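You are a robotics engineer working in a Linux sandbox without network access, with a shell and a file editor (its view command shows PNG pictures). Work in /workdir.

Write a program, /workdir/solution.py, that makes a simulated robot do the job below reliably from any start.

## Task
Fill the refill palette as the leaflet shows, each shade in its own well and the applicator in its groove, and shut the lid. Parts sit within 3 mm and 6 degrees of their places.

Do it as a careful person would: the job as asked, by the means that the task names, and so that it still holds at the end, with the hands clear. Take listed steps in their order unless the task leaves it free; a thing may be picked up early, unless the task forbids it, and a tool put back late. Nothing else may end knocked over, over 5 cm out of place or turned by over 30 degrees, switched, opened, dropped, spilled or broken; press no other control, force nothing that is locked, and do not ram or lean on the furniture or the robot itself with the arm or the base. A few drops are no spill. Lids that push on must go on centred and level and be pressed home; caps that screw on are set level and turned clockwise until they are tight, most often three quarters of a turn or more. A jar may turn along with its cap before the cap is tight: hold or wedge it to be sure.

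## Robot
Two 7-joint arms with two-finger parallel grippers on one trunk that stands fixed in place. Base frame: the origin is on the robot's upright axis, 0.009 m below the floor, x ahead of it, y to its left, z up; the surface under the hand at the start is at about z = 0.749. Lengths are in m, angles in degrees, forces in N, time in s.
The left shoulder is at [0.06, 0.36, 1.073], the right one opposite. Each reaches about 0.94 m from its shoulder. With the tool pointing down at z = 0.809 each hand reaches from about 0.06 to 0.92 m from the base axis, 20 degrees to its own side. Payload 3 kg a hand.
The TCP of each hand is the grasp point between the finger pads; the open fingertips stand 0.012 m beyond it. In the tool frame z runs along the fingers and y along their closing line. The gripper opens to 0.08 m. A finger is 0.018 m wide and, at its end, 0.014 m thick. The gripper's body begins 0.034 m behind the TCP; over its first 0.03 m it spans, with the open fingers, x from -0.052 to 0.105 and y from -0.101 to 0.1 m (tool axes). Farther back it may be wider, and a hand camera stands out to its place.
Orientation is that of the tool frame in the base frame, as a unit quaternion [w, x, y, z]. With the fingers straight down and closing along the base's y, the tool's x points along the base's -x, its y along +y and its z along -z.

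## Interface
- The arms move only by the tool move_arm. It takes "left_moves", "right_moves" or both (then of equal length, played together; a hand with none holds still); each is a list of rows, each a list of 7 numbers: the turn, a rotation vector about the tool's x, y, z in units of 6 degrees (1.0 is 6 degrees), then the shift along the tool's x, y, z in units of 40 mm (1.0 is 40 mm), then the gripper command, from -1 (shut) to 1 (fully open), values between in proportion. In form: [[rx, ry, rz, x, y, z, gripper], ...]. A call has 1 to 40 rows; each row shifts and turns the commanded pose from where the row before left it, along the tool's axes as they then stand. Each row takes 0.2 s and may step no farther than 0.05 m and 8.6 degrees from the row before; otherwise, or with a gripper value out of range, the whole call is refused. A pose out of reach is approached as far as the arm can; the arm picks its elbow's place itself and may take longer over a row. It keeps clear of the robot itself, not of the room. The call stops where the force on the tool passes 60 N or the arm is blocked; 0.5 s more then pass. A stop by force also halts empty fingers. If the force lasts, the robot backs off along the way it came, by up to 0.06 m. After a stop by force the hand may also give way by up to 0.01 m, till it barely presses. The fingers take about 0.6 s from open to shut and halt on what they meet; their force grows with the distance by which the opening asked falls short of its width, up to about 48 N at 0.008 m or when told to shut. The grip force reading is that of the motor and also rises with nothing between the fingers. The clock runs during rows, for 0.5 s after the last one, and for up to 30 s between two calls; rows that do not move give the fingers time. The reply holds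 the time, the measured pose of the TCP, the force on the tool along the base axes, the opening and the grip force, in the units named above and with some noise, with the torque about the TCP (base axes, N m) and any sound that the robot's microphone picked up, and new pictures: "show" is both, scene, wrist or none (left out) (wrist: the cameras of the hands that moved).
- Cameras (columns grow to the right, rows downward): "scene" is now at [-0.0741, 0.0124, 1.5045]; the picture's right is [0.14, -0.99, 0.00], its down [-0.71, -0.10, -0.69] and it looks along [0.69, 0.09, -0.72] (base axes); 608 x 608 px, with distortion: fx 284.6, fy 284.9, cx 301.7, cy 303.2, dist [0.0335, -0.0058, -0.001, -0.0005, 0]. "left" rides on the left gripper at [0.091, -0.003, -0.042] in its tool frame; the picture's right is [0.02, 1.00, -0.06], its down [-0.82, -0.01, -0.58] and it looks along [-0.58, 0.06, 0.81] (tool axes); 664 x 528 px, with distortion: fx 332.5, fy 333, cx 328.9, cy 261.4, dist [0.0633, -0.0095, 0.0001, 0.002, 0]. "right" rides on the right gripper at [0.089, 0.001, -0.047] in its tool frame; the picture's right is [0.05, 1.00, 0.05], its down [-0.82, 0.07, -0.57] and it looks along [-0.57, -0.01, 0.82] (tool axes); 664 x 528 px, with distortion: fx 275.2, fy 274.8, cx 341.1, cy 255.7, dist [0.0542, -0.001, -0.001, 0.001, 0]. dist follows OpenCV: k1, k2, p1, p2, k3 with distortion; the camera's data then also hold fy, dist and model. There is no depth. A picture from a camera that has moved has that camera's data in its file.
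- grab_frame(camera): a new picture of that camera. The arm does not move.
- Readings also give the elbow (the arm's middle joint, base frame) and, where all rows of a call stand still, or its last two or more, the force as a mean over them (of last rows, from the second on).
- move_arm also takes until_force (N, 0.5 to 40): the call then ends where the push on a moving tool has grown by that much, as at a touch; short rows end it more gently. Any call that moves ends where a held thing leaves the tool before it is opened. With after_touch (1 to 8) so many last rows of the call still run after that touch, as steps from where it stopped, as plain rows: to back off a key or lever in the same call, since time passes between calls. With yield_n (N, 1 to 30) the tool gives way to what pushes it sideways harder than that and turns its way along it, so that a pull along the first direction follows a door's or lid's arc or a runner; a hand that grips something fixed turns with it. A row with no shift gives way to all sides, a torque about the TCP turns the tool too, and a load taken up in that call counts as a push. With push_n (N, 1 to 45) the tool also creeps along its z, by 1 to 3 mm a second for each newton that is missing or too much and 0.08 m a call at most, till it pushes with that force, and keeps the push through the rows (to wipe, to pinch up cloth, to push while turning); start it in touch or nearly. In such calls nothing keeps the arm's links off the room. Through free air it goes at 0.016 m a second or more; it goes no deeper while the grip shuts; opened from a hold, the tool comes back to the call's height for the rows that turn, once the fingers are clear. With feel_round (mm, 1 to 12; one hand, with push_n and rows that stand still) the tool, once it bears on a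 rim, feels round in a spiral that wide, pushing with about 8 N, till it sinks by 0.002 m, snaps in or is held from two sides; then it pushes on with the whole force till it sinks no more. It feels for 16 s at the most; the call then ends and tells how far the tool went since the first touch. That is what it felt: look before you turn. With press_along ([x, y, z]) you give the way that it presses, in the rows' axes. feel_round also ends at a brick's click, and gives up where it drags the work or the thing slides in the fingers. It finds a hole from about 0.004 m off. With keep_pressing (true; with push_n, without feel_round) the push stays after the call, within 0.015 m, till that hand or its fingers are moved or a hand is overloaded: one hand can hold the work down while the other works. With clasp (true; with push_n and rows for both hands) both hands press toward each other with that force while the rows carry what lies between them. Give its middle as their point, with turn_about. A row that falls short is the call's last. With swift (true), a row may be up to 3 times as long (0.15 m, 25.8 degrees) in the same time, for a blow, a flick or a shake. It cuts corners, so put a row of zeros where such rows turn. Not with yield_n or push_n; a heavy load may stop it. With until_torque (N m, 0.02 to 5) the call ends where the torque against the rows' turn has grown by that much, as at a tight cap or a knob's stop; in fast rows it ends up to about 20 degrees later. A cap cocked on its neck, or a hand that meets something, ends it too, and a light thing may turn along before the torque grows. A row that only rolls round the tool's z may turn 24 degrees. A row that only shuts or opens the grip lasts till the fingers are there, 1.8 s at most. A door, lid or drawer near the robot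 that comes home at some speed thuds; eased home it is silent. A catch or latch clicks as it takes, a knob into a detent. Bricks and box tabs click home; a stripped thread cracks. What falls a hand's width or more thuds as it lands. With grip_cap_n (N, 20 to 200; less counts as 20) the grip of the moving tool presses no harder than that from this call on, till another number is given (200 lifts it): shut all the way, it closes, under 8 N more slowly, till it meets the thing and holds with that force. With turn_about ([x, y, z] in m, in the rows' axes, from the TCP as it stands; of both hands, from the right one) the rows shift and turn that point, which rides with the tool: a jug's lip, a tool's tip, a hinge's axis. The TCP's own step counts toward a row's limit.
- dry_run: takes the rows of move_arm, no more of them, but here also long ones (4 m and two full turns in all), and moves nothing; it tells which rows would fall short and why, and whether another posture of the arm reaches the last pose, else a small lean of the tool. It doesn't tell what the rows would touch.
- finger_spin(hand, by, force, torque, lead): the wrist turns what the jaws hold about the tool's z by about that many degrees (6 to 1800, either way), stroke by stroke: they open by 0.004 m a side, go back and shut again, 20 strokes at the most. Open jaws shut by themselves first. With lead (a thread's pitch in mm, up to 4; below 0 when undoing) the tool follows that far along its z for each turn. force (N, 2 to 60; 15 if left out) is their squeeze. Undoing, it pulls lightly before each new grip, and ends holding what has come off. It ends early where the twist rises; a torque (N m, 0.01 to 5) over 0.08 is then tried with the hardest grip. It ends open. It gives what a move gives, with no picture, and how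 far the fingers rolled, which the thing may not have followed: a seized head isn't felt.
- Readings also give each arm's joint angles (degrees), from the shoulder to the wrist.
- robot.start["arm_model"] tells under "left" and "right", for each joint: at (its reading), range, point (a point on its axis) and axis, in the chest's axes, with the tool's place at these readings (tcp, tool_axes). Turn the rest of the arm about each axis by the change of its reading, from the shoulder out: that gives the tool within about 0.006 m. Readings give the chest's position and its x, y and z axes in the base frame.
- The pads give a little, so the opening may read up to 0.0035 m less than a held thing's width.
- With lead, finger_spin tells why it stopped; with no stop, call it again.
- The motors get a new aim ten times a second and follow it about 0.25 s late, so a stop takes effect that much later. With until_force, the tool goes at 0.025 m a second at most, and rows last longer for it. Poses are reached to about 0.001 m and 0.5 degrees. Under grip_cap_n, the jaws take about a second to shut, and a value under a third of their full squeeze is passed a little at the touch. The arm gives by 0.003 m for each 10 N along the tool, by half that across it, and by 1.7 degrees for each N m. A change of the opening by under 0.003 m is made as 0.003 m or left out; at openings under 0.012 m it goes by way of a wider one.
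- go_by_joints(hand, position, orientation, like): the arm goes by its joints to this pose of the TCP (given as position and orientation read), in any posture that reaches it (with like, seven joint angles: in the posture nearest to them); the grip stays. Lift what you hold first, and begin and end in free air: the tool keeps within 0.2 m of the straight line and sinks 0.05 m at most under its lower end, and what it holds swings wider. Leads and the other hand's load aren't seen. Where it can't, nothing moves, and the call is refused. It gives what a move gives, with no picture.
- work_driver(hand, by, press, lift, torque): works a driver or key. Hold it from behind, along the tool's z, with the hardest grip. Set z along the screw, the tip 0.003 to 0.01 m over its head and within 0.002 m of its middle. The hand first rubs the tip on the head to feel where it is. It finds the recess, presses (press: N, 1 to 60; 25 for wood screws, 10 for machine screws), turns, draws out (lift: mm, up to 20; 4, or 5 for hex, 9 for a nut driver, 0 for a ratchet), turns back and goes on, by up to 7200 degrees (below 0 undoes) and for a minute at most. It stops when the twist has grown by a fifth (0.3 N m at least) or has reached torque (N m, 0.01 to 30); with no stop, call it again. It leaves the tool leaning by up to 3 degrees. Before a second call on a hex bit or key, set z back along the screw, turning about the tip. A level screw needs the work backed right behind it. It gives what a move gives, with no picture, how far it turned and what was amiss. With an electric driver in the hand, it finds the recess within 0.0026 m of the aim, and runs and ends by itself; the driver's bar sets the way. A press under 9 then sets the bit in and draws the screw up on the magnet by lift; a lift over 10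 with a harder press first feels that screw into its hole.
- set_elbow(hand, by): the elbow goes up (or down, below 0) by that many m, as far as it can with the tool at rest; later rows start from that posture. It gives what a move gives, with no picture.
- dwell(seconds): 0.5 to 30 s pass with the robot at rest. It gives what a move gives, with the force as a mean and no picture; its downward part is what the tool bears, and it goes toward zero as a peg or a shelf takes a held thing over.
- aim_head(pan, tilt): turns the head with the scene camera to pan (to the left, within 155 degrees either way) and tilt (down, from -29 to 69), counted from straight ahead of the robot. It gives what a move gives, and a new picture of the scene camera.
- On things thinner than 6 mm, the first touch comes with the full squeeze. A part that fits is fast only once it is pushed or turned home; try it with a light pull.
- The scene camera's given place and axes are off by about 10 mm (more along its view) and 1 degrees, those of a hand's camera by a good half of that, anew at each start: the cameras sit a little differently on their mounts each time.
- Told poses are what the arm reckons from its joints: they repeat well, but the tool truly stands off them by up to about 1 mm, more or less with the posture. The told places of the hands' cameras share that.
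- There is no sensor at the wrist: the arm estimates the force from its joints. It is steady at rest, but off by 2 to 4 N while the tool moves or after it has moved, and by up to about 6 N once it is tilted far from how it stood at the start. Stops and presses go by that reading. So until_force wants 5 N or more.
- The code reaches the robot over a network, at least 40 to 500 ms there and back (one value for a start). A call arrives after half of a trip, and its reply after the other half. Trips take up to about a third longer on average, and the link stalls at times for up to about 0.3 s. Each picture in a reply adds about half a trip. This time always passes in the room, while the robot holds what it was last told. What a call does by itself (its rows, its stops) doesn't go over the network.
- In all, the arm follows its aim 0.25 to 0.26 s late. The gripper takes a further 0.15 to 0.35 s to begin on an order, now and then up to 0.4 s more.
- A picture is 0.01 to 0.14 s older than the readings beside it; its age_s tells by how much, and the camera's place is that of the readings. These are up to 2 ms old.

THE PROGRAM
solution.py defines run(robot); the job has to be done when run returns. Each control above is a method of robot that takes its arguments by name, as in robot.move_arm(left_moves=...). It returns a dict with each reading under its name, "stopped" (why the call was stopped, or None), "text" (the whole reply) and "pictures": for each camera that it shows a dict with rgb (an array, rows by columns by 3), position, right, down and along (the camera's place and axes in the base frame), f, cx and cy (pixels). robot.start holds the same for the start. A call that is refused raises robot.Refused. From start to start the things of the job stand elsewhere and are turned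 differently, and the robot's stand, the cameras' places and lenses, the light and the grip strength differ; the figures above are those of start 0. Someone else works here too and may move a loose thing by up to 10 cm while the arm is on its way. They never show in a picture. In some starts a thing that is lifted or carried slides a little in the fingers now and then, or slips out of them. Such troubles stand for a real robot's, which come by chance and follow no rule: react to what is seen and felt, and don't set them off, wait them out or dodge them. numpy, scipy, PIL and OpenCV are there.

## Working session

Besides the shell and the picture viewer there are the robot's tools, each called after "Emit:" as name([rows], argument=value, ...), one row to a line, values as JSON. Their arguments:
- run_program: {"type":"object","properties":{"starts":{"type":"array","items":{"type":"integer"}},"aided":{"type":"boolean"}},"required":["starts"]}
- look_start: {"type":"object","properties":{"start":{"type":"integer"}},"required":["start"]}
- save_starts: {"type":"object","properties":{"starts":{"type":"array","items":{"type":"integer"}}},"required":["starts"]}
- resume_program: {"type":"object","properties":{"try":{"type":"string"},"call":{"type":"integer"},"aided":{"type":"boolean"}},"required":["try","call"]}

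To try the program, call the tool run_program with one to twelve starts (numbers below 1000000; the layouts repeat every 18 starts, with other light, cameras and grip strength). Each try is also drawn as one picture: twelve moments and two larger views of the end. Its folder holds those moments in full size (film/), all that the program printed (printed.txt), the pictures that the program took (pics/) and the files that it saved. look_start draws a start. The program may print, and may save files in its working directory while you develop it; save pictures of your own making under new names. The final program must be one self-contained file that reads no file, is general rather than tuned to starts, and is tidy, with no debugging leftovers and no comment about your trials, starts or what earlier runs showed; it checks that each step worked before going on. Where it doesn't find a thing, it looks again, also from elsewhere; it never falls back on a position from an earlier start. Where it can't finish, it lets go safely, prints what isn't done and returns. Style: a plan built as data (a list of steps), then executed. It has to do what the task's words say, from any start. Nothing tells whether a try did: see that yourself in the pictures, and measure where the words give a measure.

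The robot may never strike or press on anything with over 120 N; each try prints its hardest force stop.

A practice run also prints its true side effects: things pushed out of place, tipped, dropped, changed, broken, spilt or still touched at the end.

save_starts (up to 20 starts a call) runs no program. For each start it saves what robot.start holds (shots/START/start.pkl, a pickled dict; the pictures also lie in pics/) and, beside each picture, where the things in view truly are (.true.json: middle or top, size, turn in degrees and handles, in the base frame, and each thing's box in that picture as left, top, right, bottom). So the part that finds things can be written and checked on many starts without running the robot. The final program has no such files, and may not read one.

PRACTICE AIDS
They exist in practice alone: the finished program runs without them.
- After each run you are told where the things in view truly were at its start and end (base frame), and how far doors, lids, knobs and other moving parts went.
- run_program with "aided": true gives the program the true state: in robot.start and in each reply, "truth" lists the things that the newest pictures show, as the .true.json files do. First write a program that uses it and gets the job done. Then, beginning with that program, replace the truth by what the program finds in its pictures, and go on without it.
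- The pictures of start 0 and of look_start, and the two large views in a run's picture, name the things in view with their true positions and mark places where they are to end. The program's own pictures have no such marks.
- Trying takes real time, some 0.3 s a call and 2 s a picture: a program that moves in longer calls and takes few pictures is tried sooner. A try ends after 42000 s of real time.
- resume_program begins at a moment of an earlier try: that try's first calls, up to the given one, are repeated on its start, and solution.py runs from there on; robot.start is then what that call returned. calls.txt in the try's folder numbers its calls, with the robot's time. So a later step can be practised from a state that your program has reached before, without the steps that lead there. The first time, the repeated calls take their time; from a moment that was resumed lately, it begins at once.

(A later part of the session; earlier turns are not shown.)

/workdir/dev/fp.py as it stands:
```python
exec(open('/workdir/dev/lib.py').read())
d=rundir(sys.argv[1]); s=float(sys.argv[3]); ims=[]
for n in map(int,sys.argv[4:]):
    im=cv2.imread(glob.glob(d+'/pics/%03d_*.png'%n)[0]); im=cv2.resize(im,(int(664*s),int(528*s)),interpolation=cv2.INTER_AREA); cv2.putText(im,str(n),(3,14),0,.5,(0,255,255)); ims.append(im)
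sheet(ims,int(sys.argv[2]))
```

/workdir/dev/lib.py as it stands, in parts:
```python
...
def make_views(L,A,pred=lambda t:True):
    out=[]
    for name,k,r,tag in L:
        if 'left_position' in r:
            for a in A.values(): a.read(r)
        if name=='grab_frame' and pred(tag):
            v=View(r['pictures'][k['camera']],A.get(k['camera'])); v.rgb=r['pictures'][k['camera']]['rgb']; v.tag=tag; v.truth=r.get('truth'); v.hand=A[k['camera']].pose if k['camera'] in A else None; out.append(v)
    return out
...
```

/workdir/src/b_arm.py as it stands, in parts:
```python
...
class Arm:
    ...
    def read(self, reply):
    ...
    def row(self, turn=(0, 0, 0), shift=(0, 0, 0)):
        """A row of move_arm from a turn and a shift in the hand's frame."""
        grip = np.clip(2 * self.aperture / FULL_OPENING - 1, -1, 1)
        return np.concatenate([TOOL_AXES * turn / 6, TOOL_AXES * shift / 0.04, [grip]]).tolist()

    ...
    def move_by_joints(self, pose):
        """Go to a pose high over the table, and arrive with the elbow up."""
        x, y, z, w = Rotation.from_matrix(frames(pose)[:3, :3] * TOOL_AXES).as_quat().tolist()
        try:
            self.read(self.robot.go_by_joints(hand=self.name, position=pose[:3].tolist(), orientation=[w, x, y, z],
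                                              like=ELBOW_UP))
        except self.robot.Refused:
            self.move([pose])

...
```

```bash
cd /workdir && cp data/solution_050.py solution.py && cmp solution.py data/solution_050.py && echo restored
```

```text
restored
```

```bash
cd /workdir && sed -n 470,513p runs/052_start213/calls.txt | sed 's/move_arm/m/; s/grab_frame/LOOK/; s/go_by_joints/J/' | tr '\n' ';'; echo; cat build.sh; ls dev | tr '\n' ' '; cat dev/lib.py | head -40
```

```text
470 824.8 s J;471 827.3 s m;472 833.9 s m;473 834.7 s m;474 836.3 s m;475 837.1 s m;476 837.9 s m;477 839.9 s m;478 848.3 s m;479 849.5 s m;480 851.1 s m;481 854.8 s m;482 854.8 s LOOK;483 857.1 s m;484 857.2 s LOOK;485 860.5 s m;486 863.2 s J;487 865.2 s J;488 867.7 s m;489 870.1 s m;490 871.7 s m;491 872.5 s m;492 873.3 s m;493 875.3 s m;494 879.4 s m;495 880.6 s m;496 882.0 s m;497 884.2 s m;498 884.3 s LOOK;499 886.5 s m;500 886.6 s LOOK;501 888.5 s m;502 889.3 s m;503 894.4 s m;504 895.1 s m;505 895.9 s m;506 896.7 s m;507 897.5 s m;508 898.3 s m;509 899.7 s m;510 904.0 s m;511 905.4 s m;512 908.4 s m;513 910.4 s J;
#!/bin/sh
# build.sh [dev]
cd /workdir; python - "$@" <<'P'
import glob,sys
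F=sorted(glob.glob('src/*.py'))+(['dev/hooks.py','dev/trace.py']+sys.argv[2:] if len(sys.argv)>1 else [])
open('solution.py','w').write('\n\n\n'.join(open(f).read().strip('\n') for f in F)+'\n')
P
python -c "import solution" && wc -l solution.py
a.png b.png base.py calls.py e1.py e2.py e3.py e4.py e5.py e6.py e6_lidpart.txt ed.py fp.py hooks.py inject1.py inject2.py inject3.py inject4.py lib.py mc.py mc2.py mont.py pics.py place.py q.py slides.py sum.py survey.py survey2.py sv.png sv0.png sv1.png sv2.png t1.py t10.py t11.py t12.py t13.py t14.py t15.py t16.py t17.py t2.py t20.py t21.py t22.py t23.py t24.py t25.py t26.py t27.py t28.py t3.py t4.py t40.py t41.py t42.py t43.py t44.py t45.py t46.py t47.py t48.py t49.py t5.py t50.py t51.py t52.py t53.py t54.py t55.py t6.py t7.py t8.py t9.py trace.py vis0.py x1.py x2.py x3.py x4.py z.py import sys,glob,pickle,os
exec(''.join(open(f).read()+'\n' for f in sorted(glob.glob('/workdir/src/*.py'))+['/workdir/dev/hooks.py']),globals())
def load(d):
    out=[]
    with open(d+'/log.pkl','rb') as f:
        while True:
            try: out.append(pickle.load(f))
            except Exception: break
    return out
class Fake:
    Refused=RuntimeError
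    def __init__(s,start): s.start=start
def merged(log):
    truth={}
    for _,_,r,_ in log:
        new={}
        for x in r.get('truth',[]): new.setdefault('rect' if x['name'].endswith(' refill') and x['name']!='eyeshadow refill' else x['name'],[]).append(x)
        for key,v in new.items():
            if len(v)>len(truth.get(key,[])): truth[key]=v
    return sum(truth.values(),[])
if os.path.exists('/workdir/dev/a.png'): os.remove('/workdir/dev/a.png')
def views_of(d):
    """arms, list of (tag, View, truth) ; views are made with the mounts in data/cal.pkl if cal"""
    L=load(d); A={n:Arm(Fake(L[0][2]),n) for n in('left','right')}; return L,A
def make_views(L,A,pred=lambda t:True):
    out=[]
    for name,k,r,tag in L:
        if 'left_position' in r:
            for a in A.values(): a.read(r)
        if name=='grab_frame' and pred(tag):
            v=View(r['pictures'][k['camera']],A.get(k['camera'])); v.rgb=r['pictures'][k['camera']]['rgb']; v.tag=tag; v.truth=r.get('truth'); v.hand=A[k['camera']].pose if k['camera'] in A else None; out.append(v)
    return out
def draw(v,pts,col=(0,255,255),im=None):
    im=v.rgb[...,::-1].copy() if im is None else im
    for q in v.project(pts).reshape(-1,2):
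        if np.isfinite(q).all(): cv2.circle(im,tuple(int(round(x)) for x in q),0,col,-1)
    return im
def sheet(ims,cols,name='/workdir/dev/a.png'):
    ims=list(ims)
    while len(ims)%cols: ims.append(ims[0]*0)
```

```bash
cd /workdir && python dev/fp.py 052_start213 2 0.9 513 529 546 548
```

```text
(no output)
```

View /workdir/dev/a.png

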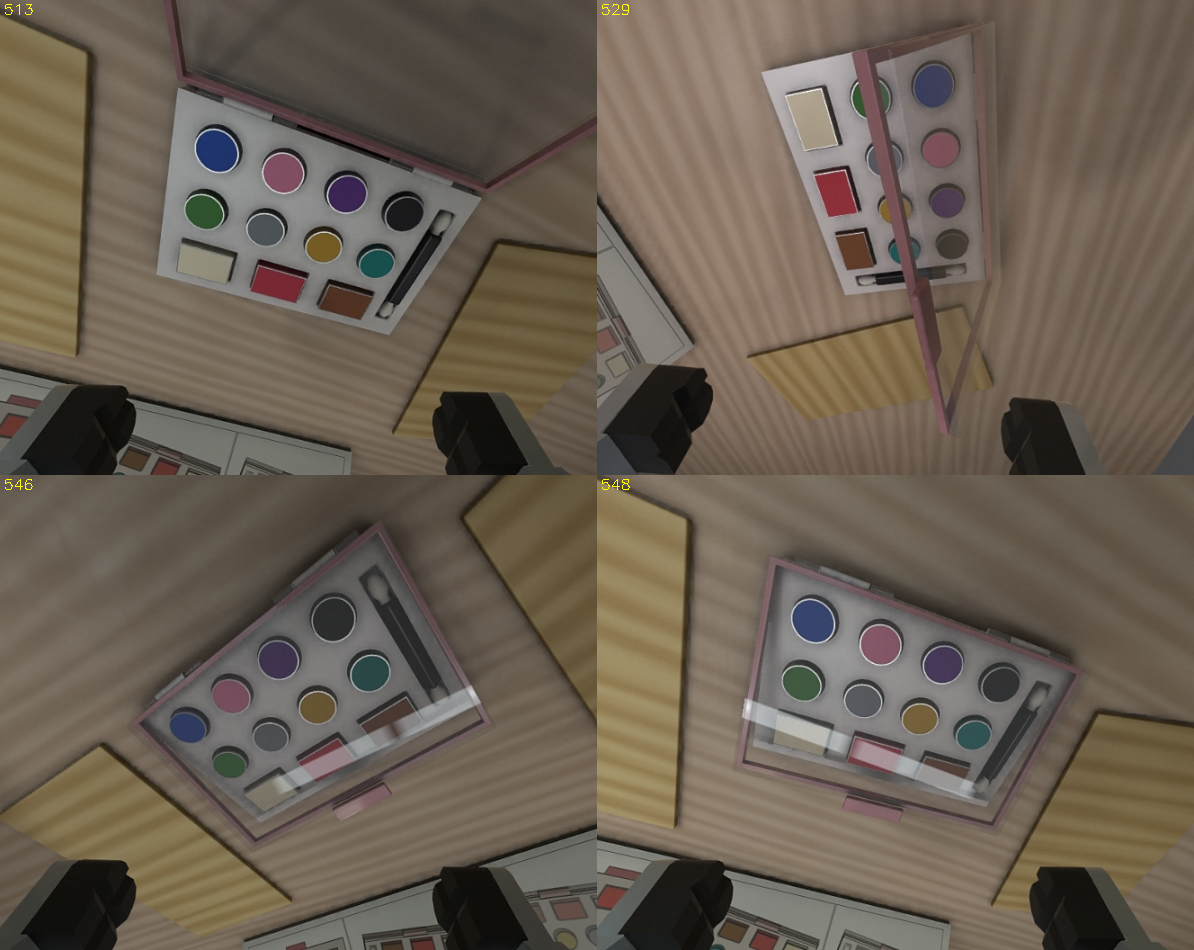

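```bash
cd /workdir && cat > solution.py <<'EOF'
import numpy as np
def show(robot, tag, r):
    t = robot.grab_frame(camera="left")["truth"] + robot.grab_frame(camera="scene")["truth"]
    a = [x for x in t if x["name"] == "applicator"][:1]
    print(tag, r["left_position"][2], r["left_contact_force"], (r.get("stopped") or "")[:22], "click" in r["text"],
          [(x["centre"][2], x["tilt"]) for x in a], [int(x["yaw"]) for x in t if x["name"] == "eyeshadow refill"][:8])
def run(robot):
    show(robot, "start", robot.start)
    print(robot.start["left_orientation"])
    r = robot.move_arm(left_moves=[[0, 0, 0, 0, 0, 0.05, -1]] * 25, until_force=6); show(robot, "feel", r)
    for i in range(5):
        r = robot.move_arm(left_moves=[[0, 0, 0, 0, 0, 0.0375, -1]]); show(robot, "press", r)
    r = robot.move_arm(left_moves=[[0, 0, 0, 0, 0, -0.203, -1]] * 4); show(robot, "back", r)
    r = robot.move_arm(left_moves=[[0, 0, 0, 0, 0, 0.05, -1]] * 20, until_force=6); show(robot, "feel", r)
    r = robot.move_arm(left_moves=[[0, 0, 0, 0, 0, -0.2, -1]] * 5); show(robot, "back", r)
EOF
```

```text
(no output)
```

Emit:
resume_program(try="052_start213", call=502, aided=true)

```text
start 213: the program ran to its end; ended at 908 s after 29 calls; force stops 0; side effects: none; picture: runs/056_start213/film.png
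truly, at the start (base frame, m): refill palette middle [0.634, 0.142, 0.742], turned 82.0 degrees; eyeshadow refill middle [0.656, -0.122, 0.748], turned -11.0 degrees; eyeshadow refill middle [0.713, 0.518, 0.742], turned -143.0 degrees; eyeshadow refill middle [0.724, -0.125, 0.748], turned -5.0 degrees; eyeshadow refill middle [0.778, 0.309, 0.748], turned -21.0 degrees; eyeshadow refill middle [0.797, 0.241, 0.742], turned 144.0 degrees; eyeshadow refill middle [0.664, 0.011, 0.742], turned -27.0 degrees; eyeshadow refill middle [0.597, 0.015, 0.742], turned -47.0 degrees; eyeshadow refill middle [0.859, 0.227, 0.742], turned 160.0 degrees; highlighter refill middle [0.737, -0.038, 0.748], turned 166.0 degrees; blush refill middle [0.656, 0.29, 0.748], turned 95.0 degrees; bronzer refill middle [0.908, 0.383, 0.742], turned 170.0 degrees; applicator middle [0.767, -0.151, 0.747], turned 25.0 degrees; refill palette lid middle [0.508, 0.16, 0.785], turned to 140.0 degrees (shut 0.0, open 140.0); shade board middle [0.662, -0.086, 0.739], turned -101.0 degrees; shade board middle [0.74, 0.354, 0.739], turned -88.0 degrees
truly, at the end (base frame, m): refill palette middle [0.636, 0.14, 0.742], turned 82.0 degrees; eyeshadow refill middle [0.587, 0.077, 0.748], turned 1.0 degrees; eyeshadow refill middle [0.592, 0.117, 0.748], turned -151.0 degrees; eyeshadow refill middle [0.597, 0.157, 0.748], turned 112.0 degrees; eyeshadow refill middle [0.603, 0.197, 0.748], turned -20.0 degrees; eyeshadow refill middle [0.627, 0.071, 0.748], turned 136.0 degrees; eyeshadow refill middle [0.632, 0.111, 0.748], turned -24.0 degrees; eyeshadow refill middle [0.638, 0.151, 0.748], turned -55.0 degrees; eyeshadow refill middle [0.643, 0.191, 0.748], turned 107.0 degrees; highlighter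 refill middle [0.668, 0.072, 0.748], turned 82.0 degrees; blush refill middle [0.675, 0.125, 0.748], turned 82.0 degrees; bronzer refill middle [0.682, 0.179, 0.748], turned 82.0 degrees; applicator middle [0.649, 0.22, 0.749], turned 82.0 degrees; refill palette lid middle [0.638, 0.14, 0.757], turned to -0.0 degrees (shut 0.0, open 140.0); shade board middle [0.663, -0.087, 0.739], turned -101.0 degrees; shade board middle [0.74, 0.354, 0.739], turned -88.0 degrees
truly, parts that move: refill palette lid turns from 0 (shut) to 140 (open) degrees: 140 at the start, -0 to 140 on the way, -0 at the end
start 0.8138 [-0.7, -0.8, 1.1]  False [(0.749, 39)] [1, -151, 112, -20, 136, -24, -55, 107]
[0.002, 0.071, 0.997, -0.001]
feel 0.7751 [-0.8, -1.1, -0.2] stopped in row 22 (lef True [(0.749, 40)] [1, -151, 112, -20, 136, -24, -55, 107]
press 0.7745 [-0.6, -1.4, -0.2]  False [(0.749, 40)] [1, -151, 112, -20, 136, -24, -55, 107]
press 0.7729 [-0.3, -1.0, -0.2]  False [(0.749, 40)] [1, -151, 112, -20, 136, -24, -55, 107]
press 0.7717 [-0.3, -1.0, 0.5]  False [(0.749, 40)] [1, -151, 112, -20, 136, -24, -55, 107]
press 0.7717 [-1.9, -0.2, 3.9]  False [(0.749, 40)] [1, -151, 112, -20, 136, -24, -55, 107]
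press 0.7717 [-3.0, 0.2, 6.2]  False [(0.749, 40)] [1, -151, 112, -20, 136, -24, -55, 107]
back 0.801 [-0.3, -0.9, 0.4]  False [(0.749, 40)] [1, -151, 112, -20, 136, -24, -55, 107]
feel 0.7718 [0.2, -1.3, 0.8] stopped in row 17 (lef False [(0.749, 40)] [1, -151, 112, -20, 136, -24, -55, 107]
back 0.8114 [0.0, -1.1, -0.1]  False [(0.749, 40)] [1, -151, 112, -20, 136, -24, -55, 107]
```

```bash
cd /workdir && cp solution.py dev/probe_press.py; cp data/solution_050.py solution.py && echo restored
```

```text
restored
```

```bash
cd /workdir && cat > solution.py <<'EOF'
def run(robot):
    r = robot.start
    t = robot.grab_frame(camera="scene")["truth"] + robot.grab_frame(camera="left")["truth"] + robot.grab_frame(camera="right")["truth"]
    for h in "left", "right":
        print(h, r[h + "_position"], r[h + "_orientation"], r[h + "_contact_force"], r[h + "_opening"])
    print(r.get("stopped"), [l for l in r["text"].split("\n") if "sound" in l or "heard" in l])
    print({x["name"]: (x["centre"], x.get("tilt"), x.get("yaw")) for x in t if x["name"] in ("applicator", "refill palette")})
EOF
cp solution.py dev/probe_state.py
```

```text
(no output)
```

Emit:
resume_program(try="052_start213", call=478, aided=true)

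```text
start 213: the program ran to its end; ended at 849 s after 3 calls; force stops 0; side effects: pal lid is still touched; picture: runs/057_start213/film.png
truly, at the start (base frame, m): refill palette middle [0.634, 0.142, 0.742], turned 82.0 degrees; eyeshadow refill middle [0.656, -0.122, 0.748], turned -11.0 degrees; eyeshadow refill middle [0.713, 0.518, 0.742], turned -143.0 degrees; eyeshadow refill middle [0.724, -0.125, 0.748], turned -5.0 degrees; eyeshadow refill middle [0.778, 0.309, 0.748], turned -21.0 degrees; eyeshadow refill middle [0.797, 0.241, 0.742], turned 144.0 degrees; eyeshadow refill middle [0.664, 0.011, 0.742], turned -27.0 degrees; eyeshadow refill middle [0.597, 0.015, 0.742], turned -47.0 degrees; eyeshadow refill middle [0.859, 0.227, 0.742], turned 160.0 degrees; highlighter refill middle [0.737, -0.038, 0.748], turned 166.0 degrees; blush refill middle [0.656, 0.29, 0.748], turned 95.0 degrees; bronzer refill middle [0.908, 0.383, 0.742], turned 170.0 degrees; applicator middle [0.767, -0.151, 0.747], turned 25.0 degrees; refill palette lid middle [0.508, 0.16, 0.785], turned to 140.0 degrees (shut 0.0, open 140.0); shade board middle [0.662, -0.086, 0.739], turned -101.0 degrees; shade board middle [0.74, 0.354, 0.739], turned -88.0 degrees
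truly, at the end (base frame, m): refill palette middle [0.638, 0.141, 0.742], turned 82.0 degrees; eyeshadow refill middle [0.588, 0.078, 0.748], turned -3.0 degrees; eyeshadow refill middle [0.594, 0.118, 0.748], turned -148.0 degrees; eyeshadow refill middle [0.599, 0.158, 0.748], turned 106.0 degrees; eyeshadow refill middle [0.605, 0.198, 0.748], turned -31.0 degrees; eyeshadow refill middle [0.627, 0.072, 0.748], turned 136.0 degrees; eyeshadow refill middle [0.633, 0.112, 0.748], turned -23.0 degrees; eyeshadow refill middle [0.639, 0.152, 0.748], turned -55.0 degrees; eyeshadow refill middle [0.645, 0.192, 0.748], turned 154.0 degrees; highlighter refill middle [0.669, 0.072, 0.748], turned 82.0 degrees; blush refill middle [0.677, 0.126, 0.748], turned 82.0 degrees; bronzer refill middle [0.685, 0.179, 0.748], turned 82.0 degrees; applicator middle [0.649, 0.221, 0.747], turned 81.0 degrees; refill palette lid middle [0.588, 0.148, 0.815], turned to 67.4 degrees (shut 0.0, open 140.0); shade board middle [0.663, -0.087, 0.739], turned -101.0 degrees; shade board middle [0.74, 0.354, 0.739], turned -88.0 degrees
truly, parts that move: refill palette lid turns from 0 (shut) to 140 (open) degrees: 140 at the start, 67.4 to 140 on the way, 67.4 at the end
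left [0.3805, 0.5397, 1.0804] [0.001, -0.002, 1.0, 0.0] [-1.2, -1.5, 0.1] 0.08
right [0.6127, 0.1442, 0.8898] [-0.011, 0.992, -0.07, -0.102] [-2.2, -0.6, 2.1] 0.0422
None []
{'refill palette': ([0.638, 0.141, 0.742], 0, 82.0), 'applicator': ([0.649, 0.221, 0.747], 0, 81.0)}
```

Emit:
resume_program(try="052_start213", call=494, aided=true)

```text
start 213: the program ran to its end; ended at 880 s after 3 calls; force stops 0; side effects: pal lid is still touched; picture: runs/058_start213/film.png
truly, at the start (base frame, m): refill palette middle [0.634, 0.142, 0.742], turned 82.0 degrees; eyeshadow refill middle [0.656, -0.122, 0.748], turned -11.0 degrees; eyeshadow refill middle [0.713, 0.518, 0.742], turned -143.0 degrees; eyeshadow refill middle [0.724, -0.125, 0.748], turned -5.0 degrees; eyeshadow refill middle [0.778, 0.309, 0.748], turned -21.0 degrees; eyeshadow refill middle [0.797, 0.241, 0.742], turned 144.0 degrees; eyeshadow refill middle [0.664, 0.011, 0.742], turned -27.0 degrees; eyeshadow refill middle [0.597, 0.015, 0.742], turned -47.0 degrees; eyeshadow refill middle [0.859, 0.227, 0.742], turned 160.0 degrees; highlighter refill middle [0.737, -0.038, 0.748], turned 166.0 degrees; blush refill middle [0.656, 0.29, 0.748], turned 95.0 degrees; bronzer refill middle [0.908, 0.383, 0.742], turned 170.0 degrees; applicator middle [0.767, -0.151, 0.747], turned 25.0 degrees; refill palette lid middle [0.508, 0.16, 0.785], turned to 140.0 degrees (shut 0.0, open 140.0); shade board middle [0.662, -0.086, 0.739], turned -101.0 degrees; shade board middle [0.74, 0.354, 0.739], turned -88.0 degrees
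truly, at the end (base frame, m): refill palette middle [0.635, 0.14, 0.75], turned 82.0 degrees; eyeshadow refill middle [0.587, 0.077, 0.76], turned -4.0 degrees; eyeshadow refill middle [0.592, 0.117, 0.76], turned -148.0 degrees; eyeshadow refill middle [0.598, 0.157, 0.76], turned 106.0 degrees; eyeshadow refill middle [0.604, 0.197, 0.76], turned -31.0 degrees; eyeshadow refill middle [0.627, 0.071, 0.755], turned 135.0 degrees; eyeshadow refill middle [0.632, 0.111, 0.755], turned -23.0 degrees; eyeshadow refill middle [0.638, 0.151, 0.755], turned -55.0 degrees; eyeshadow refill middle [0.643, 0.191, 0.755], turned 153.0 degrees; highlighter refill middle [0.667, 0.072, 0.75], turned 82.0 degrees; blush refill middle [0.675, 0.125, 0.751], turned 82.0 degrees; bronzer refill middle [0.682, 0.179, 0.751], turned 82.0 degrees; applicator middle [0.647, 0.22, 0.755], turned 82.0 degrees; refill palette lid middle [0.637, 0.14, 0.777], turned to 10.5 degrees (shut 0.0, open 140.0); shade board middle [0.663, -0.087, 0.739], turned -101.0 degrees; shade board middle [0.74, 0.354, 0.739], turned -88.0 degrees
truly, parts that move: refill palette lid turns from 0 (shut) to 140 (open) degrees: 140 at the start, 10.5 to 140 on the way, 10.5 at the end
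left [0.7141, 0.1292, 0.7855] [-0.171, 0.073, 0.982, 0.012] [-0.2, -0.7, 1.5] 0.0422
right [0.381, -0.5395, 1.0797] [-0.001, -0.001, 1.0, -0.001] [-0.4, -0.5, 0.3] 0.08
None []
{'refill palette': ([0.635, 0.14, 0.75], 7, 82.0), 'applicator': ([0.647, 0.22, 0.755], 7, 82.0)}
```

```bash
cd /workdir && cat > solution.py <<'EOF'
import numpy as np
from scipy.spatial.transform import Rotation as R
from scipy.linalg import logm, expm
def T(p, q):
    m = np.eye(4); m[:3, 3] = p; m[:3, :3] = R.from_quat([*q[1:], q[0]]).as_matrix(); return m
def show(robot, r):
    t = {x["name"]: x for x in robot.grab_frame(camera="scene")["truth"]}
    p, l = t["refill palette"], t.get("refill palette lid", {})
    print(r["left_position"], r["left_contact_force"], r["left_ft_torque"], p["centre"], p["tilt"], l.get("centre"), l.get("tilt"), t["applicator"]["tilt"])
    return l
def run(robot):
    r = robot.start
    print(show(robot, r))
    a = T(r["left_position"], r["left_orientation"]); b = T([0.7141, 0.1292, 0.7855], [-0.171, 0.073, 0.982, 0.012])
    w = np.real(logm(b @ np.linalg.inv(a))); om = np.array([w[2, 1], w[0, 2], w[1, 0]])
    p = np.cross(om, w[:3, 3]) / (om @ om); u = om / np.linalg.norm(om); p = p + u * ((a[:3, 3] - p) @ u)
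    print("turn", np.degrees(np.linalg.norm(om)), "axis", u.round(3), p.round(4))
    s = expm(np.real(logm(np.linalg.inv(a) @ b)) / 16)
    row = [*(R.from_matrix(s[:3, :3]).as_rotvec(degrees=True) / 6), *(s[:3, 3] / 0.04), -1]
    for i in range(8):
        show(robot, robot.move_arm(left_moves=[list(map(float, row))] * 2))
EOF
cp solution.py dev/probe_swing.py; sed -n 25,60p src/a_geometry.py; grep -n "def lid_frame" -A22 src/a_geometry.py; sed -n 75,148p src/d_palette.py
```

```text
    """A kind of part: half its size, and its seats in the palette as (u, v, yaw)."""
    half: tuple
    seats: tuple
    turns: tuple = (0, 180)


# The palette's frame sits in the middle of its top; u runs to the groove, v to the hinge.
ROUND = Shape((13 * MM, 13 * MM, 6 * MM),
              tuple((u * MM, v * MM, 0) for v in (42, 0) for u in (-72, -30, 12, 54)),
              tuple(range(0, 360, 15)))
OBLONG = Shape((19 * MM, 13 * MM, 6 * MM), tuple((u * MM, -42 * MM, 0) for u in (-65, -9, 47)))
STICK = Shape((50 * MM, 5.25 * MM, 5.25 * MM), ((84 * MM, 0, 90),))
BASE_HALF = np.array([100, 68, 6]) * MM
WELL_DEPTH = 6 * MM
BETWEEN_ROWS = 21 * MM
HINGE = 70 * MM
LID_LENGTH = 138 * MM
LID_HEIGHT = 13 * MM
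TAB_LENGTH = 12 * MM
TAB_HALF_WIDTH = 22 * MM
TAB_HEIGHT = 10.5 * MM
LEAFLET_HALF = np.array([210, 150]) * MM

FINGERTIP = 12 * MM
FINGER_HALF_WIDTH = 9 * MM
FINGER_THICKNESS = 14 * MM
FULL_OPENING = 80 * MM


class Setback(Exception):
    """A step did not come out as planned."""


# ---------------------------------------------------------------- geometry

def unit(vectors):
207:    def lid_frame(self, angle):
208-        """On the hinge, with the lid along -y and its outer face toward +z."""
209-        return frames(self.palette) @ frame(y=HINGE * self.scale, lean_x=-angle)
210-
211-    def base_solid(self):
212-        half = BASE_HALF * self.scale
213-        return Solid(frames(self.palette) @ frame(z=-half[2]), half)
214-
215-    def lid_solids(self, angle):
216-        if angle is None:
217-            return [solid for any_angle in range(0, 150, 10) for solid in self.lid_solids(any_angle)]
218-        solids = []
219-        for width, length in (BASE_HALF[0], LID_LENGTH), (TAB_HALF_WIDTH, LID_LENGTH + TAB_LENGTH):
220-            half = np.array([width, length / 2, LID_HEIGHT / 2]) * self.scale
221-            solids.append(Solid(self.lid_frame(angle) @ frame(0, -half[1], half[2]), half))
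222-        return solids
223-
224-    def leaflet_solids(self):
225-        """The leaflet's face with the stand behind it."""
226-        if self.leaflet is None:
227-            return []
228-        half = np.append(LEAFLET_HALF * self.leaflet_scale, 80 * MM)
229-        return [Solid(self.leaflet @ frame(z=-half[2]), half)]
                                     scene.palette[5] + np.arange(-turn, turn + 1, 2),
                                     scene.scale * np.array([0.92, 0.96, 1, 1.04, 1.08]))
        edges = trace_palette(view, outline, pose, scale)
        if edges:
            return edges, pose
    return None, None


def calibrate(scene, arm, sightings):
    """Fit the palette's pose and scale and a camera's mount to its sightings; gives the share that fits."""
    def misses(values):
        matrix = sized(frames(values[:6]), values[6])
        return np.concatenate([edges.misses(matrix, edges.view.told @ frames(values[7:])) for edges in sightings])

    start = np.array([*scene.palette, scene.scale, *np.zeros(6)])
    spread = np.array([0.03, 0.03, 0 if scene.height_felt else 0.01, 0, 0, 5, 0.1, *MOUNT_SPREAD])
    values = adjusted(misses, adjusted(lambda trial: misses(trial) / 10, start, spread), spread)
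    scene.palette, scene.scale, arm.mount = values[:6], values[6], values[7:]
    return (np.abs(misses(values)) < 1.5).mean()


def fit_palette(scene, views, guess, height_spread=0.0):
    """The palette's pose, drawn from a guess onto its edges, and the share of them that fits."""
    outline = palette_outline([part.seat for part in scene.parts if part.seated])
    return trace(dict.fromkeys(views, outline), drop_in_light, 3 * MM,
                 lambda trial: sized(frames(trial), scene.scale),
                 guess, [5 * MM, 5 * MM, height_spread, 0, 0, 3], tolerance=2.5)[:2]


def track_palette(scene, views):
    """Bring the palette's pose up to date; tells whether the views show it."""
    fits = [fit_palette(scene, views, scene.palette)]
    if fits[0][1] < 0.8:
        guesses = [sight_palette(scene, view)[1] for view in views]
        fits += [fit_palette(scene, views, guess) for guess in guesses if guess is not None]
    pose, share = best_fit(fits)
    if share > 0.6:
        scene.palette = pose
    return share > 0.6


def as_seen_in(scene, views):
    """The scene with the palette as high as these views make it, so that it shares their error with its parts."""
    pose, share = fit_palette(scene, views, scene.palette, 4 * MM)
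    return replace(scene, palette=pose) if share > 0.6 else scene


def lid_angle(scene, views):
    """The angle at which the lid's pink frame stands out most, in doubt the expected one; None if it hardly does."""
    points, outward = rim_points((BASE_HALF[0] - MM, LID_LENGTH / 2 - MM), 4 * MM)
    keep = outward[:, 1] < 0.5
    points = (points[keep] + [0, -LID_LENGTH / 2, 2 * MM]) * scene.scale
    ahead = points + np.cross(outward[keep], [0, 0, MM])
    angles = np.arange(0, 150, 0.5)
    lids = np.array([[scene.lid_frame(angle) @ frame(x=side * MM) for angle in angles] for side in (-3, 0, 3)])
    ridges = []
    for view in views:
        pink = blurred(view.colour @ np.float32([1.2, -2, 0.8]), 1)
        pixels = view.project(carried(lids, points))
        distance = np.linalg.norm(carried(lids, points) - view.camera[:3, 3], axis=-1, keepdims=True)
        across = unit(view.project(carried(lids, ahead)) - pixels)[..., ::-1] * [1, -1]
        across *= 2 + 5 * MM * view.focal[0] / distance
        beside = np.maximum(sampled(pink, pixels + across), sampled(pink, pixels - across))
        ridges.append(np.nan_to_num(np.clip(sampled(pink, pixels) - beside, -0.1, 0.3)).mean(-1))
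    scores = np.mean(ridges, 0).max(0)
    if scene.lid is not None:
        scores[np.abs(angles - scene.lid) < 10] *= 1.5
    return angles[scores.argmax()] if scores.max() > 0.02 else None


def palette_white(scene, view):
    """The colour of the palette's top in a view."""
    points = rim_points(BASE_HALF - 5 * MM, 4 * MM)[0]
    return known_median(view.colours(carried(sized(frames(scene.palette), scene.scale), points)), 0)
```

Emit:
resume_program(try="052_start213", call=493, aided=true)

```text
start 213: the program ran to its end; ended at 886 s after 17 calls; force stops 0; side effects: pal lid is still touched; picture: runs/059_start213/film.png
truly, at the start (base frame, m): refill palette middle [0.634, 0.142, 0.742], turned 82.0 degrees; eyeshadow refill middle [0.656, -0.122, 0.748], turned -11.0 degrees; eyeshadow refill middle [0.713, 0.518, 0.742], turned -143.0 degrees; eyeshadow refill middle [0.724, -0.125, 0.748], turned -5.0 degrees; eyeshadow refill middle [0.778, 0.309, 0.748], turned -21.0 degrees; eyeshadow refill middle [0.797, 0.241, 0.742], turned 144.0 degrees; eyeshadow refill middle [0.664, 0.011, 0.742], turned -27.0 degrees; eyeshadow refill middle [0.597, 0.015, 0.742], turned -47.0 degrees; eyeshadow refill middle [0.859, 0.227, 0.742], turned 160.0 degrees; highlighter refill middle [0.737, -0.038, 0.748], turned 166.0 degrees; blush refill middle [0.656, 0.29, 0.748], turned 95.0 degrees; bronzer refill middle [0.908, 0.383, 0.742], turned 170.0 degrees; applicator middle [0.767, -0.151, 0.747], turned 25.0 degrees; refill palette lid middle [0.508, 0.16, 0.785], turned to 140.0 degrees (shut 0.0, open 140.0); shade board middle [0.662, -0.086, 0.739], turned -101.0 degrees; shade board middle [0.74, 0.354, 0.739], turned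 -88.0 degrees
truly, at the end (base frame, m): refill palette middle [0.637, 0.14, 0.749], turned 82.0 degrees; eyeshadow refill middle [0.588, 0.077, 0.759], turned -3.0 degrees; eyeshadow refill middle [0.594, 0.117, 0.759], turned -148.0 degrees; eyeshadow refill middle [0.6, 0.157, 0.759], turned 106.0 degrees; eyeshadow refill middle [0.606, 0.197, 0.759], turned -31.0 degrees; eyeshadow refill middle [0.628, 0.071, 0.755], turned 135.0 degrees; eyeshadow refill middle [0.634, 0.111, 0.755], turned -23.0 degrees; eyeshadow refill middle [0.64, 0.151, 0.755], turned -54.0 degrees; eyeshadow refill middle [0.646, 0.191, 0.755], turned 152.0 degrees; highlighter refill middle [0.669, 0.072, 0.75], turned 82.0 degrees; blush refill middle [0.677, 0.125, 0.75], turned 82.0 degrees; bronzer refill middle [0.684, 0.179, 0.751], turned 82.0 degrees; applicator middle [0.65, 0.22, 0.754], turned 82.0 degrees; refill palette lid middle [0.638, 0.14, 0.777], turned to 10.9 degrees (shut 0.0, open 140.0); shade board middle [0.663, -0.087, 0.739], turned -101.0 degrees; shade board middle [0.74, 0.354, 0.739], turned -88.0 degrees
truly, parts that move: refill palette lid turns from 0 (shut) to 140 (open) degrees: 140 at the start, 10.9 to 140 on the way, 10.9 at the end
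[0.6171, 0.1436, 0.889] [0.5, 1.1, 1.0] [-0.07, 0.24, -0.14] [0.637, 0.141, 0.742] 0 [0.588, 0.148, 0.815] None 0
{'name': 'refill palette lid', 'centre': [0.588, 0.148, 0.815], 'handles': [[0.615, 0.144, 0.879]], 'moves': 'turns', 'axis': [-0.14, -0.99, 0.0], 'pivot': [0.571, 0.15, 0.748], 'now': 67.3, 'shut_open': [0.0, 140.0]}
turn 56.97006186423575 axis [ 0.151  0.989 -0.004] [0.5712 0.15   0.7469]
[0.6345, 0.1402, 0.8817] [-0.4, -1.3, 0.3] [-0.03, 0.15, -0.03] [0.618, 0.144, 0.748] 5 [0.588, 0.148, 0.82] None 5
[0.6514, 0.1387, 0.8733] [-2.1, 0.6, 0.7] [-0.13, -0.09, 0.07] [0.619, 0.143, 0.75] 7 [0.597, 0.146, 0.818] None 7
[0.6655, 0.1358, 0.8623] [0.0, 0.2, 1.1] [0.03, -0.01, 0.09] [0.622, 0.142, 0.75] 7 [0.605, 0.144, 0.813] None 7
[0.6794, 0.1338, 0.8494] [-1.0, -1.0, 0.8] [-0.13, -0.18, 0.1] [0.626, 0.142, 0.75] 7 [0.614, 0.143, 0.807] None 7
[0.6911, 0.1326, 0.8358] [-1.4, 0.2, 1.4] [-0.03, -0.33, -0.06] [0.629, 0.141, 0.75] 7 [0.622, 0.142, 0.801] None 7
[0.7011, 0.131, 0.8199] [-0.8, -0.8, 1.4] [0.02, -0.43, 0.1] [0.632, 0.141, 0.749] 7 [0.628, 0.141, 0.793] None 7
[0.7094, 0.13, 0.8035] [-0.4, -1.4, 1.1] [0.05, -0.19, -0.07] [0.635, 0.141, 0.749] 7 [0.634, 0.141, 0.786] None 7
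[0.7154, 0.1285, 0.7864] [-1.8, -2.1, 0.9] [-0.02, -0.27, 0.03] [0.637, 0.14, 0.749] 6 [0.638, 0.14, 0.777] None 6
```

```bash
cd /workdir && cp data/solution_050.py solution.py && echo restored
```

```text
restored
```

```bash
cd /workdir && python - <<'EOF'
s=open('dev/probe_swing.py').read()
s=s[:s.index('def run')]+'''def run(robot):
    r = robot.start
    l = show(robot, r)
    a = T(r["left_position"], r["left_orientation"])
    m = np.eye(4); m[:3, :3] = R.from_rotvec(np.array(l["axis"]) * 2, degrees=True).as_matrix()
    c = np.array(l["handles"][0]); m[:3, 3] = c - m[:3, :3] @ c
    s = np.linalg.inv(a) @ m @ a
    row = list(map(float, [*(R.from_matrix(s[:3, :3]).as_rotvec(degrees=True) / 6), *(s[:3, 3] / 0.04), -1]))
    for n in 2, 2, 3:
        print(show(robot, robot.move_arm(left_moves=[row] * n))["now"])
    print(show(robot, robot.move_arm(left_moves=[[0] * 6 + [0.5]]))["now"])
'''
open('solution.py','w').write(s)
EOF
sed -n 60,135p src/a_geometry.py; grep -n "def obstacles" -B12 -A8 src/a_geometry.py; head -30 dev/survey2.py; cat dev/trace.py | head -40
```

```text
def unit(vectors):
    return vectors / np.maximum(np.linalg.norm(vectors, axis=-1, keepdims=True), 1e-12)


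def wrapped(angles, period=360):
    return (angles + period / 2) % period - period / 2


def frames(poses):
    """The 4 x 4 frames of one or many poses."""
    poses = np.asarray(poses, float)
    flat = poses.reshape(-1, 6)
    lean = Rotation.from_rotvec(flat[:, 3:] * [1, 1, 0], degrees=True)
    yaw = Rotation.from_rotvec(flat[:, 3:] * [0, 0, 1], degrees=True)
    result = np.tile(np.eye(4), (len(flat), 1, 1))
    result[:, :3, :3] = lean.as_matrix() @ yaw.as_matrix()
    result[:, :3, 3] = flat[:, :3]
    return result.reshape(*poses.shape[:-1], 4, 4)


def frame(x=0.0, y=0.0, z=0.0, lean_x=0.0, lean_y=0.0, yaw=0.0):
    return frames([x, y, z, lean_x, lean_y, yaw])


def poses_of(matrices):
    """The poses of one or many 4 x 4 frames."""
    up = matrices[..., :3, 2]
    poses = np.zeros((*up.shape[:-1], 6))
    poses[..., :3] = matrices[..., :3, 3]
    tilt = np.degrees(np.arccos(np.clip(up[..., 2:], -1, 1)))
    poses[..., 3:5] = unit(np.stack([1e-9 - up[..., 1], up[..., 0]], -1)) * tilt
    rest = np.swapaxes(frames(poses)[..., :3, :3], -1, -2) @ matrices[..., :3, :3]
    poses[..., 5] = np.degrees(np.arctan2(rest[..., 1, 0], rest[..., 0, 0]))
    return poses


def carried(matrices, points):
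    """Points given in one or many frames, in the frames' parent."""
    turned = np.asarray(points) @ np.swapaxes(matrices[..., :3, :3], -1, -2)
    return turned + matrices[..., None, :3, 3]


def within(matrix, points):
    """Points given in a frame's parent, in the frame."""
    return (points - matrix[:3, 3]) @ matrix[:3, :3]


def raised(poses, by):
    result = np.array(poses, float)
    result[..., 2] += by
    return result


def tilt_of(poses):
    return np.linalg.norm(poses[..., 3:5], axis=-1)


def stepped(waypoints, shift, turn):
    """Poses along the waypoints, the first left out, at most so far apart."""
    result = []
    for start, end in zip(waypoints, waypoints[1:]):
        change = np.asarray(end) - start
        need = max(np.linalg.norm(change[:3]) / shift, (tilt_of(change) + abs(change[5])) / turn)
        count = max(1, int(np.ceil(need)))
        result += [start + change * (i + 1) / count for i in range(count)]
    return np.array(result)


def box_surface(low, high, spacing):
    """Points on the faces of a box."""
    axes = [np.linspace(a, b, int(np.ceil((b - a) / spacing)) + 1) for a, b in zip(low, high)]
    grid = np.stack(np.meshgrid(*axes), -1).reshape(-1, 3)
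    return grid[(np.isclose(grid, low) | np.isclose(grid, high)).any(1)]


@dataclass
236-        local = within(frames(self.palette), points)[..., :2]
237-        return (np.abs(local) < BASE_HALF[:2] * self.scale + margin).all(-1)
238-
239-    def part_solids(self, but=None):
240-        return [self.part_solid(part) for part in self.parts
241-                if part is not but and part.pose is not None]
242-
243-    def tall_solids(self):
244-        """The lid and the leaflet, with a margin."""
245-        solids = self.lid_solids(self.lid) + self.leaflet_solids()
246-        return [Solid(solid.matrix, solid.half + 2 * MM) for solid in solids]
247-
248:    def obstacles(self, but=None):
249-        return self.tall_solids() + self.part_solids(but)
250-
251-
252-def gap_to(solids, points, limit=30 * MM):
253-    """For each set of points, its least distance to the solids, up to the limit."""
254-    gaps = np.full(points.shape[:-1], limit)
255-    for solid in solids:
256-        extent = np.abs(solid.matrix[:3, :3]) @ solid.half + limit
import pickle,json,cv2,numpy as np
tiles=[]
for s in [0,18,36,54,1,19]:
    st=pickle.load(open(f'shots/{s}/start.pkl','rb'))
    im=st['pictures']['scene']['rgb']
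    t=cv2.resize(im[160:380,170:460],None,fx=2.2,fy=2.2,interpolation=cv2.INTER_CUBIC)[:,:,::-1].copy()
    cv2.putText(t,str(s),(10,30),0,1,(0,255,255),2)
    tiles.append(t)
    th=json.load(open(f'shots/{s}/pics/000_scene.true.json'))['things']
    print('==',s,st['left_position'],st['right_position'],[ (round(p['f']),p['rgb'].shape[:2]) for p in st['pictures'].values()],len(th))
    print([(x['name'][:3],x['centre']) for x in th][:5],th[0]['size'])
a=tiles
cv2.imwrite(f'dev/sv.png',np.vstack([np.hstack(a[:3]),np.hstack(a[3:])]))
# ---- dev tracing
_TF=[]; _S={}
def say(*a,flag=False):
    if not _TF: _TF.append(open('trace.txt','w'))
    print('!' if flag else ' ',_S['R'].n,*[np.array2string(x,precision=1,suppress_small=True) if isinstance(x,np.ndarray) else '%.2f'%x if isinstance(x,(float,np.floating)) else x for x in a],file=_TF[0],flush=True)
def _wrap(name,f):
    o=globals()[name]
    def g(*a,**k):
        r=o(*a,**k)
        try: f(r,*a)
        except Exception as e: say('hook',name,repr(e),flag=True)
        return r
    globals()[name]=g
_K=np.array([1e3,1e3,1e3,1,1,1])
def _now(): return _S['R'].last
def _perr(pose,shape):
    T=[x for x in _now() if (x['name']=='eyeshadow refill' if shape is ROUND else x['name']=='applicator' if shape is STICK else x['name'].endswith(' refill') and x['name'][0]!='e')]
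    if not T: return np.zeros(5)
    x=min(T,key=lambda x:np.linalg.norm(x['centre']-pose[:3]))
    return np.r_[(pose[:3]-x['centre'])*1e3,0 if shape is ROUND else wrapped(pose[5]-x['yaw']-90*(shape is STICK),180),tilt_of(pose)-x['tilt']]
def _palerr(sc):
    T=thing(_now(),'refill palette')
    return np.r_[(sc.palette[:2]-T[0]['centre'][:2])*1e3,(sc.palette[2]-T[0]['foot_top_z'][1])*1e3,wrapped(sc.palette[5]-T[0]['yaw'])] if T else np.zeros(4)
def _liderr(a):
    T=thing(_now(),'refill palette lid'); return a-T[0]['now'] if T and a is not None else 0.
def _big(e,lim): return bool((np.abs(e)>lim).any())
_wrap('trace',lambda r,*a:_S.update(share=r[1],val=r[0]))
_wrap('face_colours',lambda r,*a:_S.update(col=r[0]))
_wrap('track_palette',lambda r,sc,v:say('track',r,_S['share'],_palerr(sc),flag=not r or _big(_palerr(sc),2.5)))
_wrap('calibrate',lambda r,sc,a,s:say('calib',r,len(s),_palerr(sc),sc.scale,flag=r<.8))
_wrap('lid_angle',lambda r,*a:say('lid',r,_liderr(r),flag=r is None or abs(_liderr(r))>2.1))
_wrap('trace_leaflet',lambda r,*a:say('leaflet',_S['share']))
def _lie(l): return 'up' if l is FACE_UP else 'down' if l is FACE_DOWN else 'side' if l is ON_SIDE else 'end'
_wrap('rim_shine',lambda r,*a:_S.setdefault('shine',[]).append(r))
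_wrap('measure_part',lambda r,sc,v,p:say('nomeasure',flag=True) if r[1] is None else say('measure',raised(r[1],-sc.table)*_K,r[0],_lie(r[2]),*_S.pop('shine',[]),_perr(r[1],p.shape),flag=r[0]<.7 or r[2] is not FACE_UP or _big(_perr(r[1],p.shape),[2.5,2.5,2,4,6])))
_wrap('shift_seen',lambda r,sc,v,p,m:say('shift',p,r*1e3,_S['share'],colour_gap(_S['col'],p.colour),flag=r>2.5e-3))
#_wrap('fit_held',lambda r,sc,v,sh,hand,*a:say('held',_S['val'][:2]*1e3,r[1],_perr(poses_of(hand@r[0]),sh),flag=r[1]<.45 or _big(_perr(poses_of(hand@r[0]),sh),[2,2,2.5,4,6])))
_wrap('lies_in_seat',lambda r,sc,v,p:say('inseat',r,_S['share'],_S['val']*_K,'true',-_perr(poses_of(sc.seat_frame(p)),p.shape),flag=not r or _big(_perr(poses_of(sc.seat_frame(p)),p.shape),[3,3,2,4,3])))
def dump_state(job,step):
    sc=job.scene
```

Emit:
resume_program(try="052_start213", call=494, aided=true)

```text
start 213: the program ran to its end; ended at 885 s after 9 calls; force stops 0; side effects: none; picture: runs/060_start213/film.png
truly, at the start (base frame, m): refill palette middle [0.634, 0.142, 0.742], turned 82.0 degrees; eyeshadow refill middle [0.656, -0.122, 0.748], turned -11.0 degrees; eyeshadow refill middle [0.713, 0.518, 0.742], turned -143.0 degrees; eyeshadow refill middle [0.724, -0.125, 0.748], turned -5.0 degrees; eyeshadow refill middle [0.778, 0.309, 0.748], turned -21.0 degrees; eyeshadow refill middle [0.797, 0.241, 0.742], turned 144.0 degrees; eyeshadow refill middle [0.664, 0.011, 0.742], turned -27.0 degrees; eyeshadow refill middle [0.597, 0.015, 0.742], turned -47.0 degrees; eyeshadow refill middle [0.859, 0.227, 0.742], turned 160.0 degrees; highlighter refill middle [0.737, -0.038, 0.748], turned 166.0 degrees; blush refill middle [0.656, 0.29, 0.748], turned 95.0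 degrees; bronzer refill middle [0.908, 0.383, 0.742], turned 170.0 degrees; applicator middle [0.767, -0.151, 0.747], turned 25.0 degrees; refill palette lid middle [0.508, 0.16, 0.785], turned to 140.0 degrees (shut 0.0, open 140.0); shade board middle [0.662, -0.086, 0.739], turned -101.0 degrees; shade board middle [0.74, 0.354, 0.739], turned -88.0 degrees
truly, at the end (base frame, m): refill palette middle [0.639, 0.14, 0.742], turned 81.0 degrees; eyeshadow refill middle [0.589, 0.077, 0.748], turned -5.0 degrees; eyeshadow refill middle [0.595, 0.117, 0.748], turned -149.0 degrees; eyeshadow refill middle [0.601, 0.157, 0.748], turned 105.0 degrees; eyeshadow refill middle [0.607, 0.197, 0.748], turned -32.0 degrees; eyeshadow refill middle [0.629, 0.071, 0.748], turned 135.0 degrees; eyeshadow refill middle [0.635, 0.111, 0.748], turned -23.0 degrees; eyeshadow refill middle [0.641, 0.151, 0.748], turned -55.0 degrees; eyeshadow refill middle [0.647, 0.191, 0.748], turned 152.0 degrees; highlighter refill middle [0.67, 0.071, 0.748], turned 81.0 degrees; blush refill middle [0.678, 0.125, 0.748], turned 81.0 degrees; bronzer refill middle [0.686, 0.178, 0.748], turned 81.0 degrees; applicator middle [0.651, 0.22, 0.747], turned 81.0 degrees; refill palette lid middle [0.638, 0.14, 0.77], turned to 10.4 degrees (shut 0.0, open 140.0); shade board middle [0.663, -0.087, 0.739], turned -101.0 degrees; shade board middle [0.74, 0.354, 0.739], turned -88.0 degrees
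truly, parts that move: refill palette lid turns from 0 (shut) to 140 (open) degrees: 140 at the start, 10.3 to 140 on the way, 10.4 at the end
[0.7141, 0.1292, 0.7855] [-0.2, -0.7, 1.5] [0.02, -0.22, -0.11] [0.635, 0.14, 0.75] 7 [0.637, 0.14, 0.777] None 7
[0.7142, 0.1293, 0.7858] [-0.4, -2.4, 0.3] [0.05, -0.28, -0.08] [0.638, 0.14, 0.744] 2 [0.638, 0.14, 0.772] None 2
10.3
[0.7137, 0.1294, 0.7874] [-0.6, 0.3, 2.3] [-0.09, -0.01, 0.06] [0.639, 0.14, 0.742] 0 [0.638, 0.14, 0.77] None 0
10.7
[0.7132, 0.129, 0.7875] [-0.7, -1.5, 1.4] [-0.18, -0.15, 0.09] [0.639, 0.14, 0.742] 0 [0.638, 0.14, 0.77] None 0
10.5
[0.713, 0.1288, 0.7874] [-0.9, -0.6, 1.6] [0.03, -0.12, -0.12] [0.639, 0.14, 0.742] 0 [0.638, 0.14, 0.77] None 0
10.4
```

```bash
cd /workdir && cp solution.py dev/probe_ease.py; cp data/solution_050.py solution.py && echo restored
```

```text
restored
```

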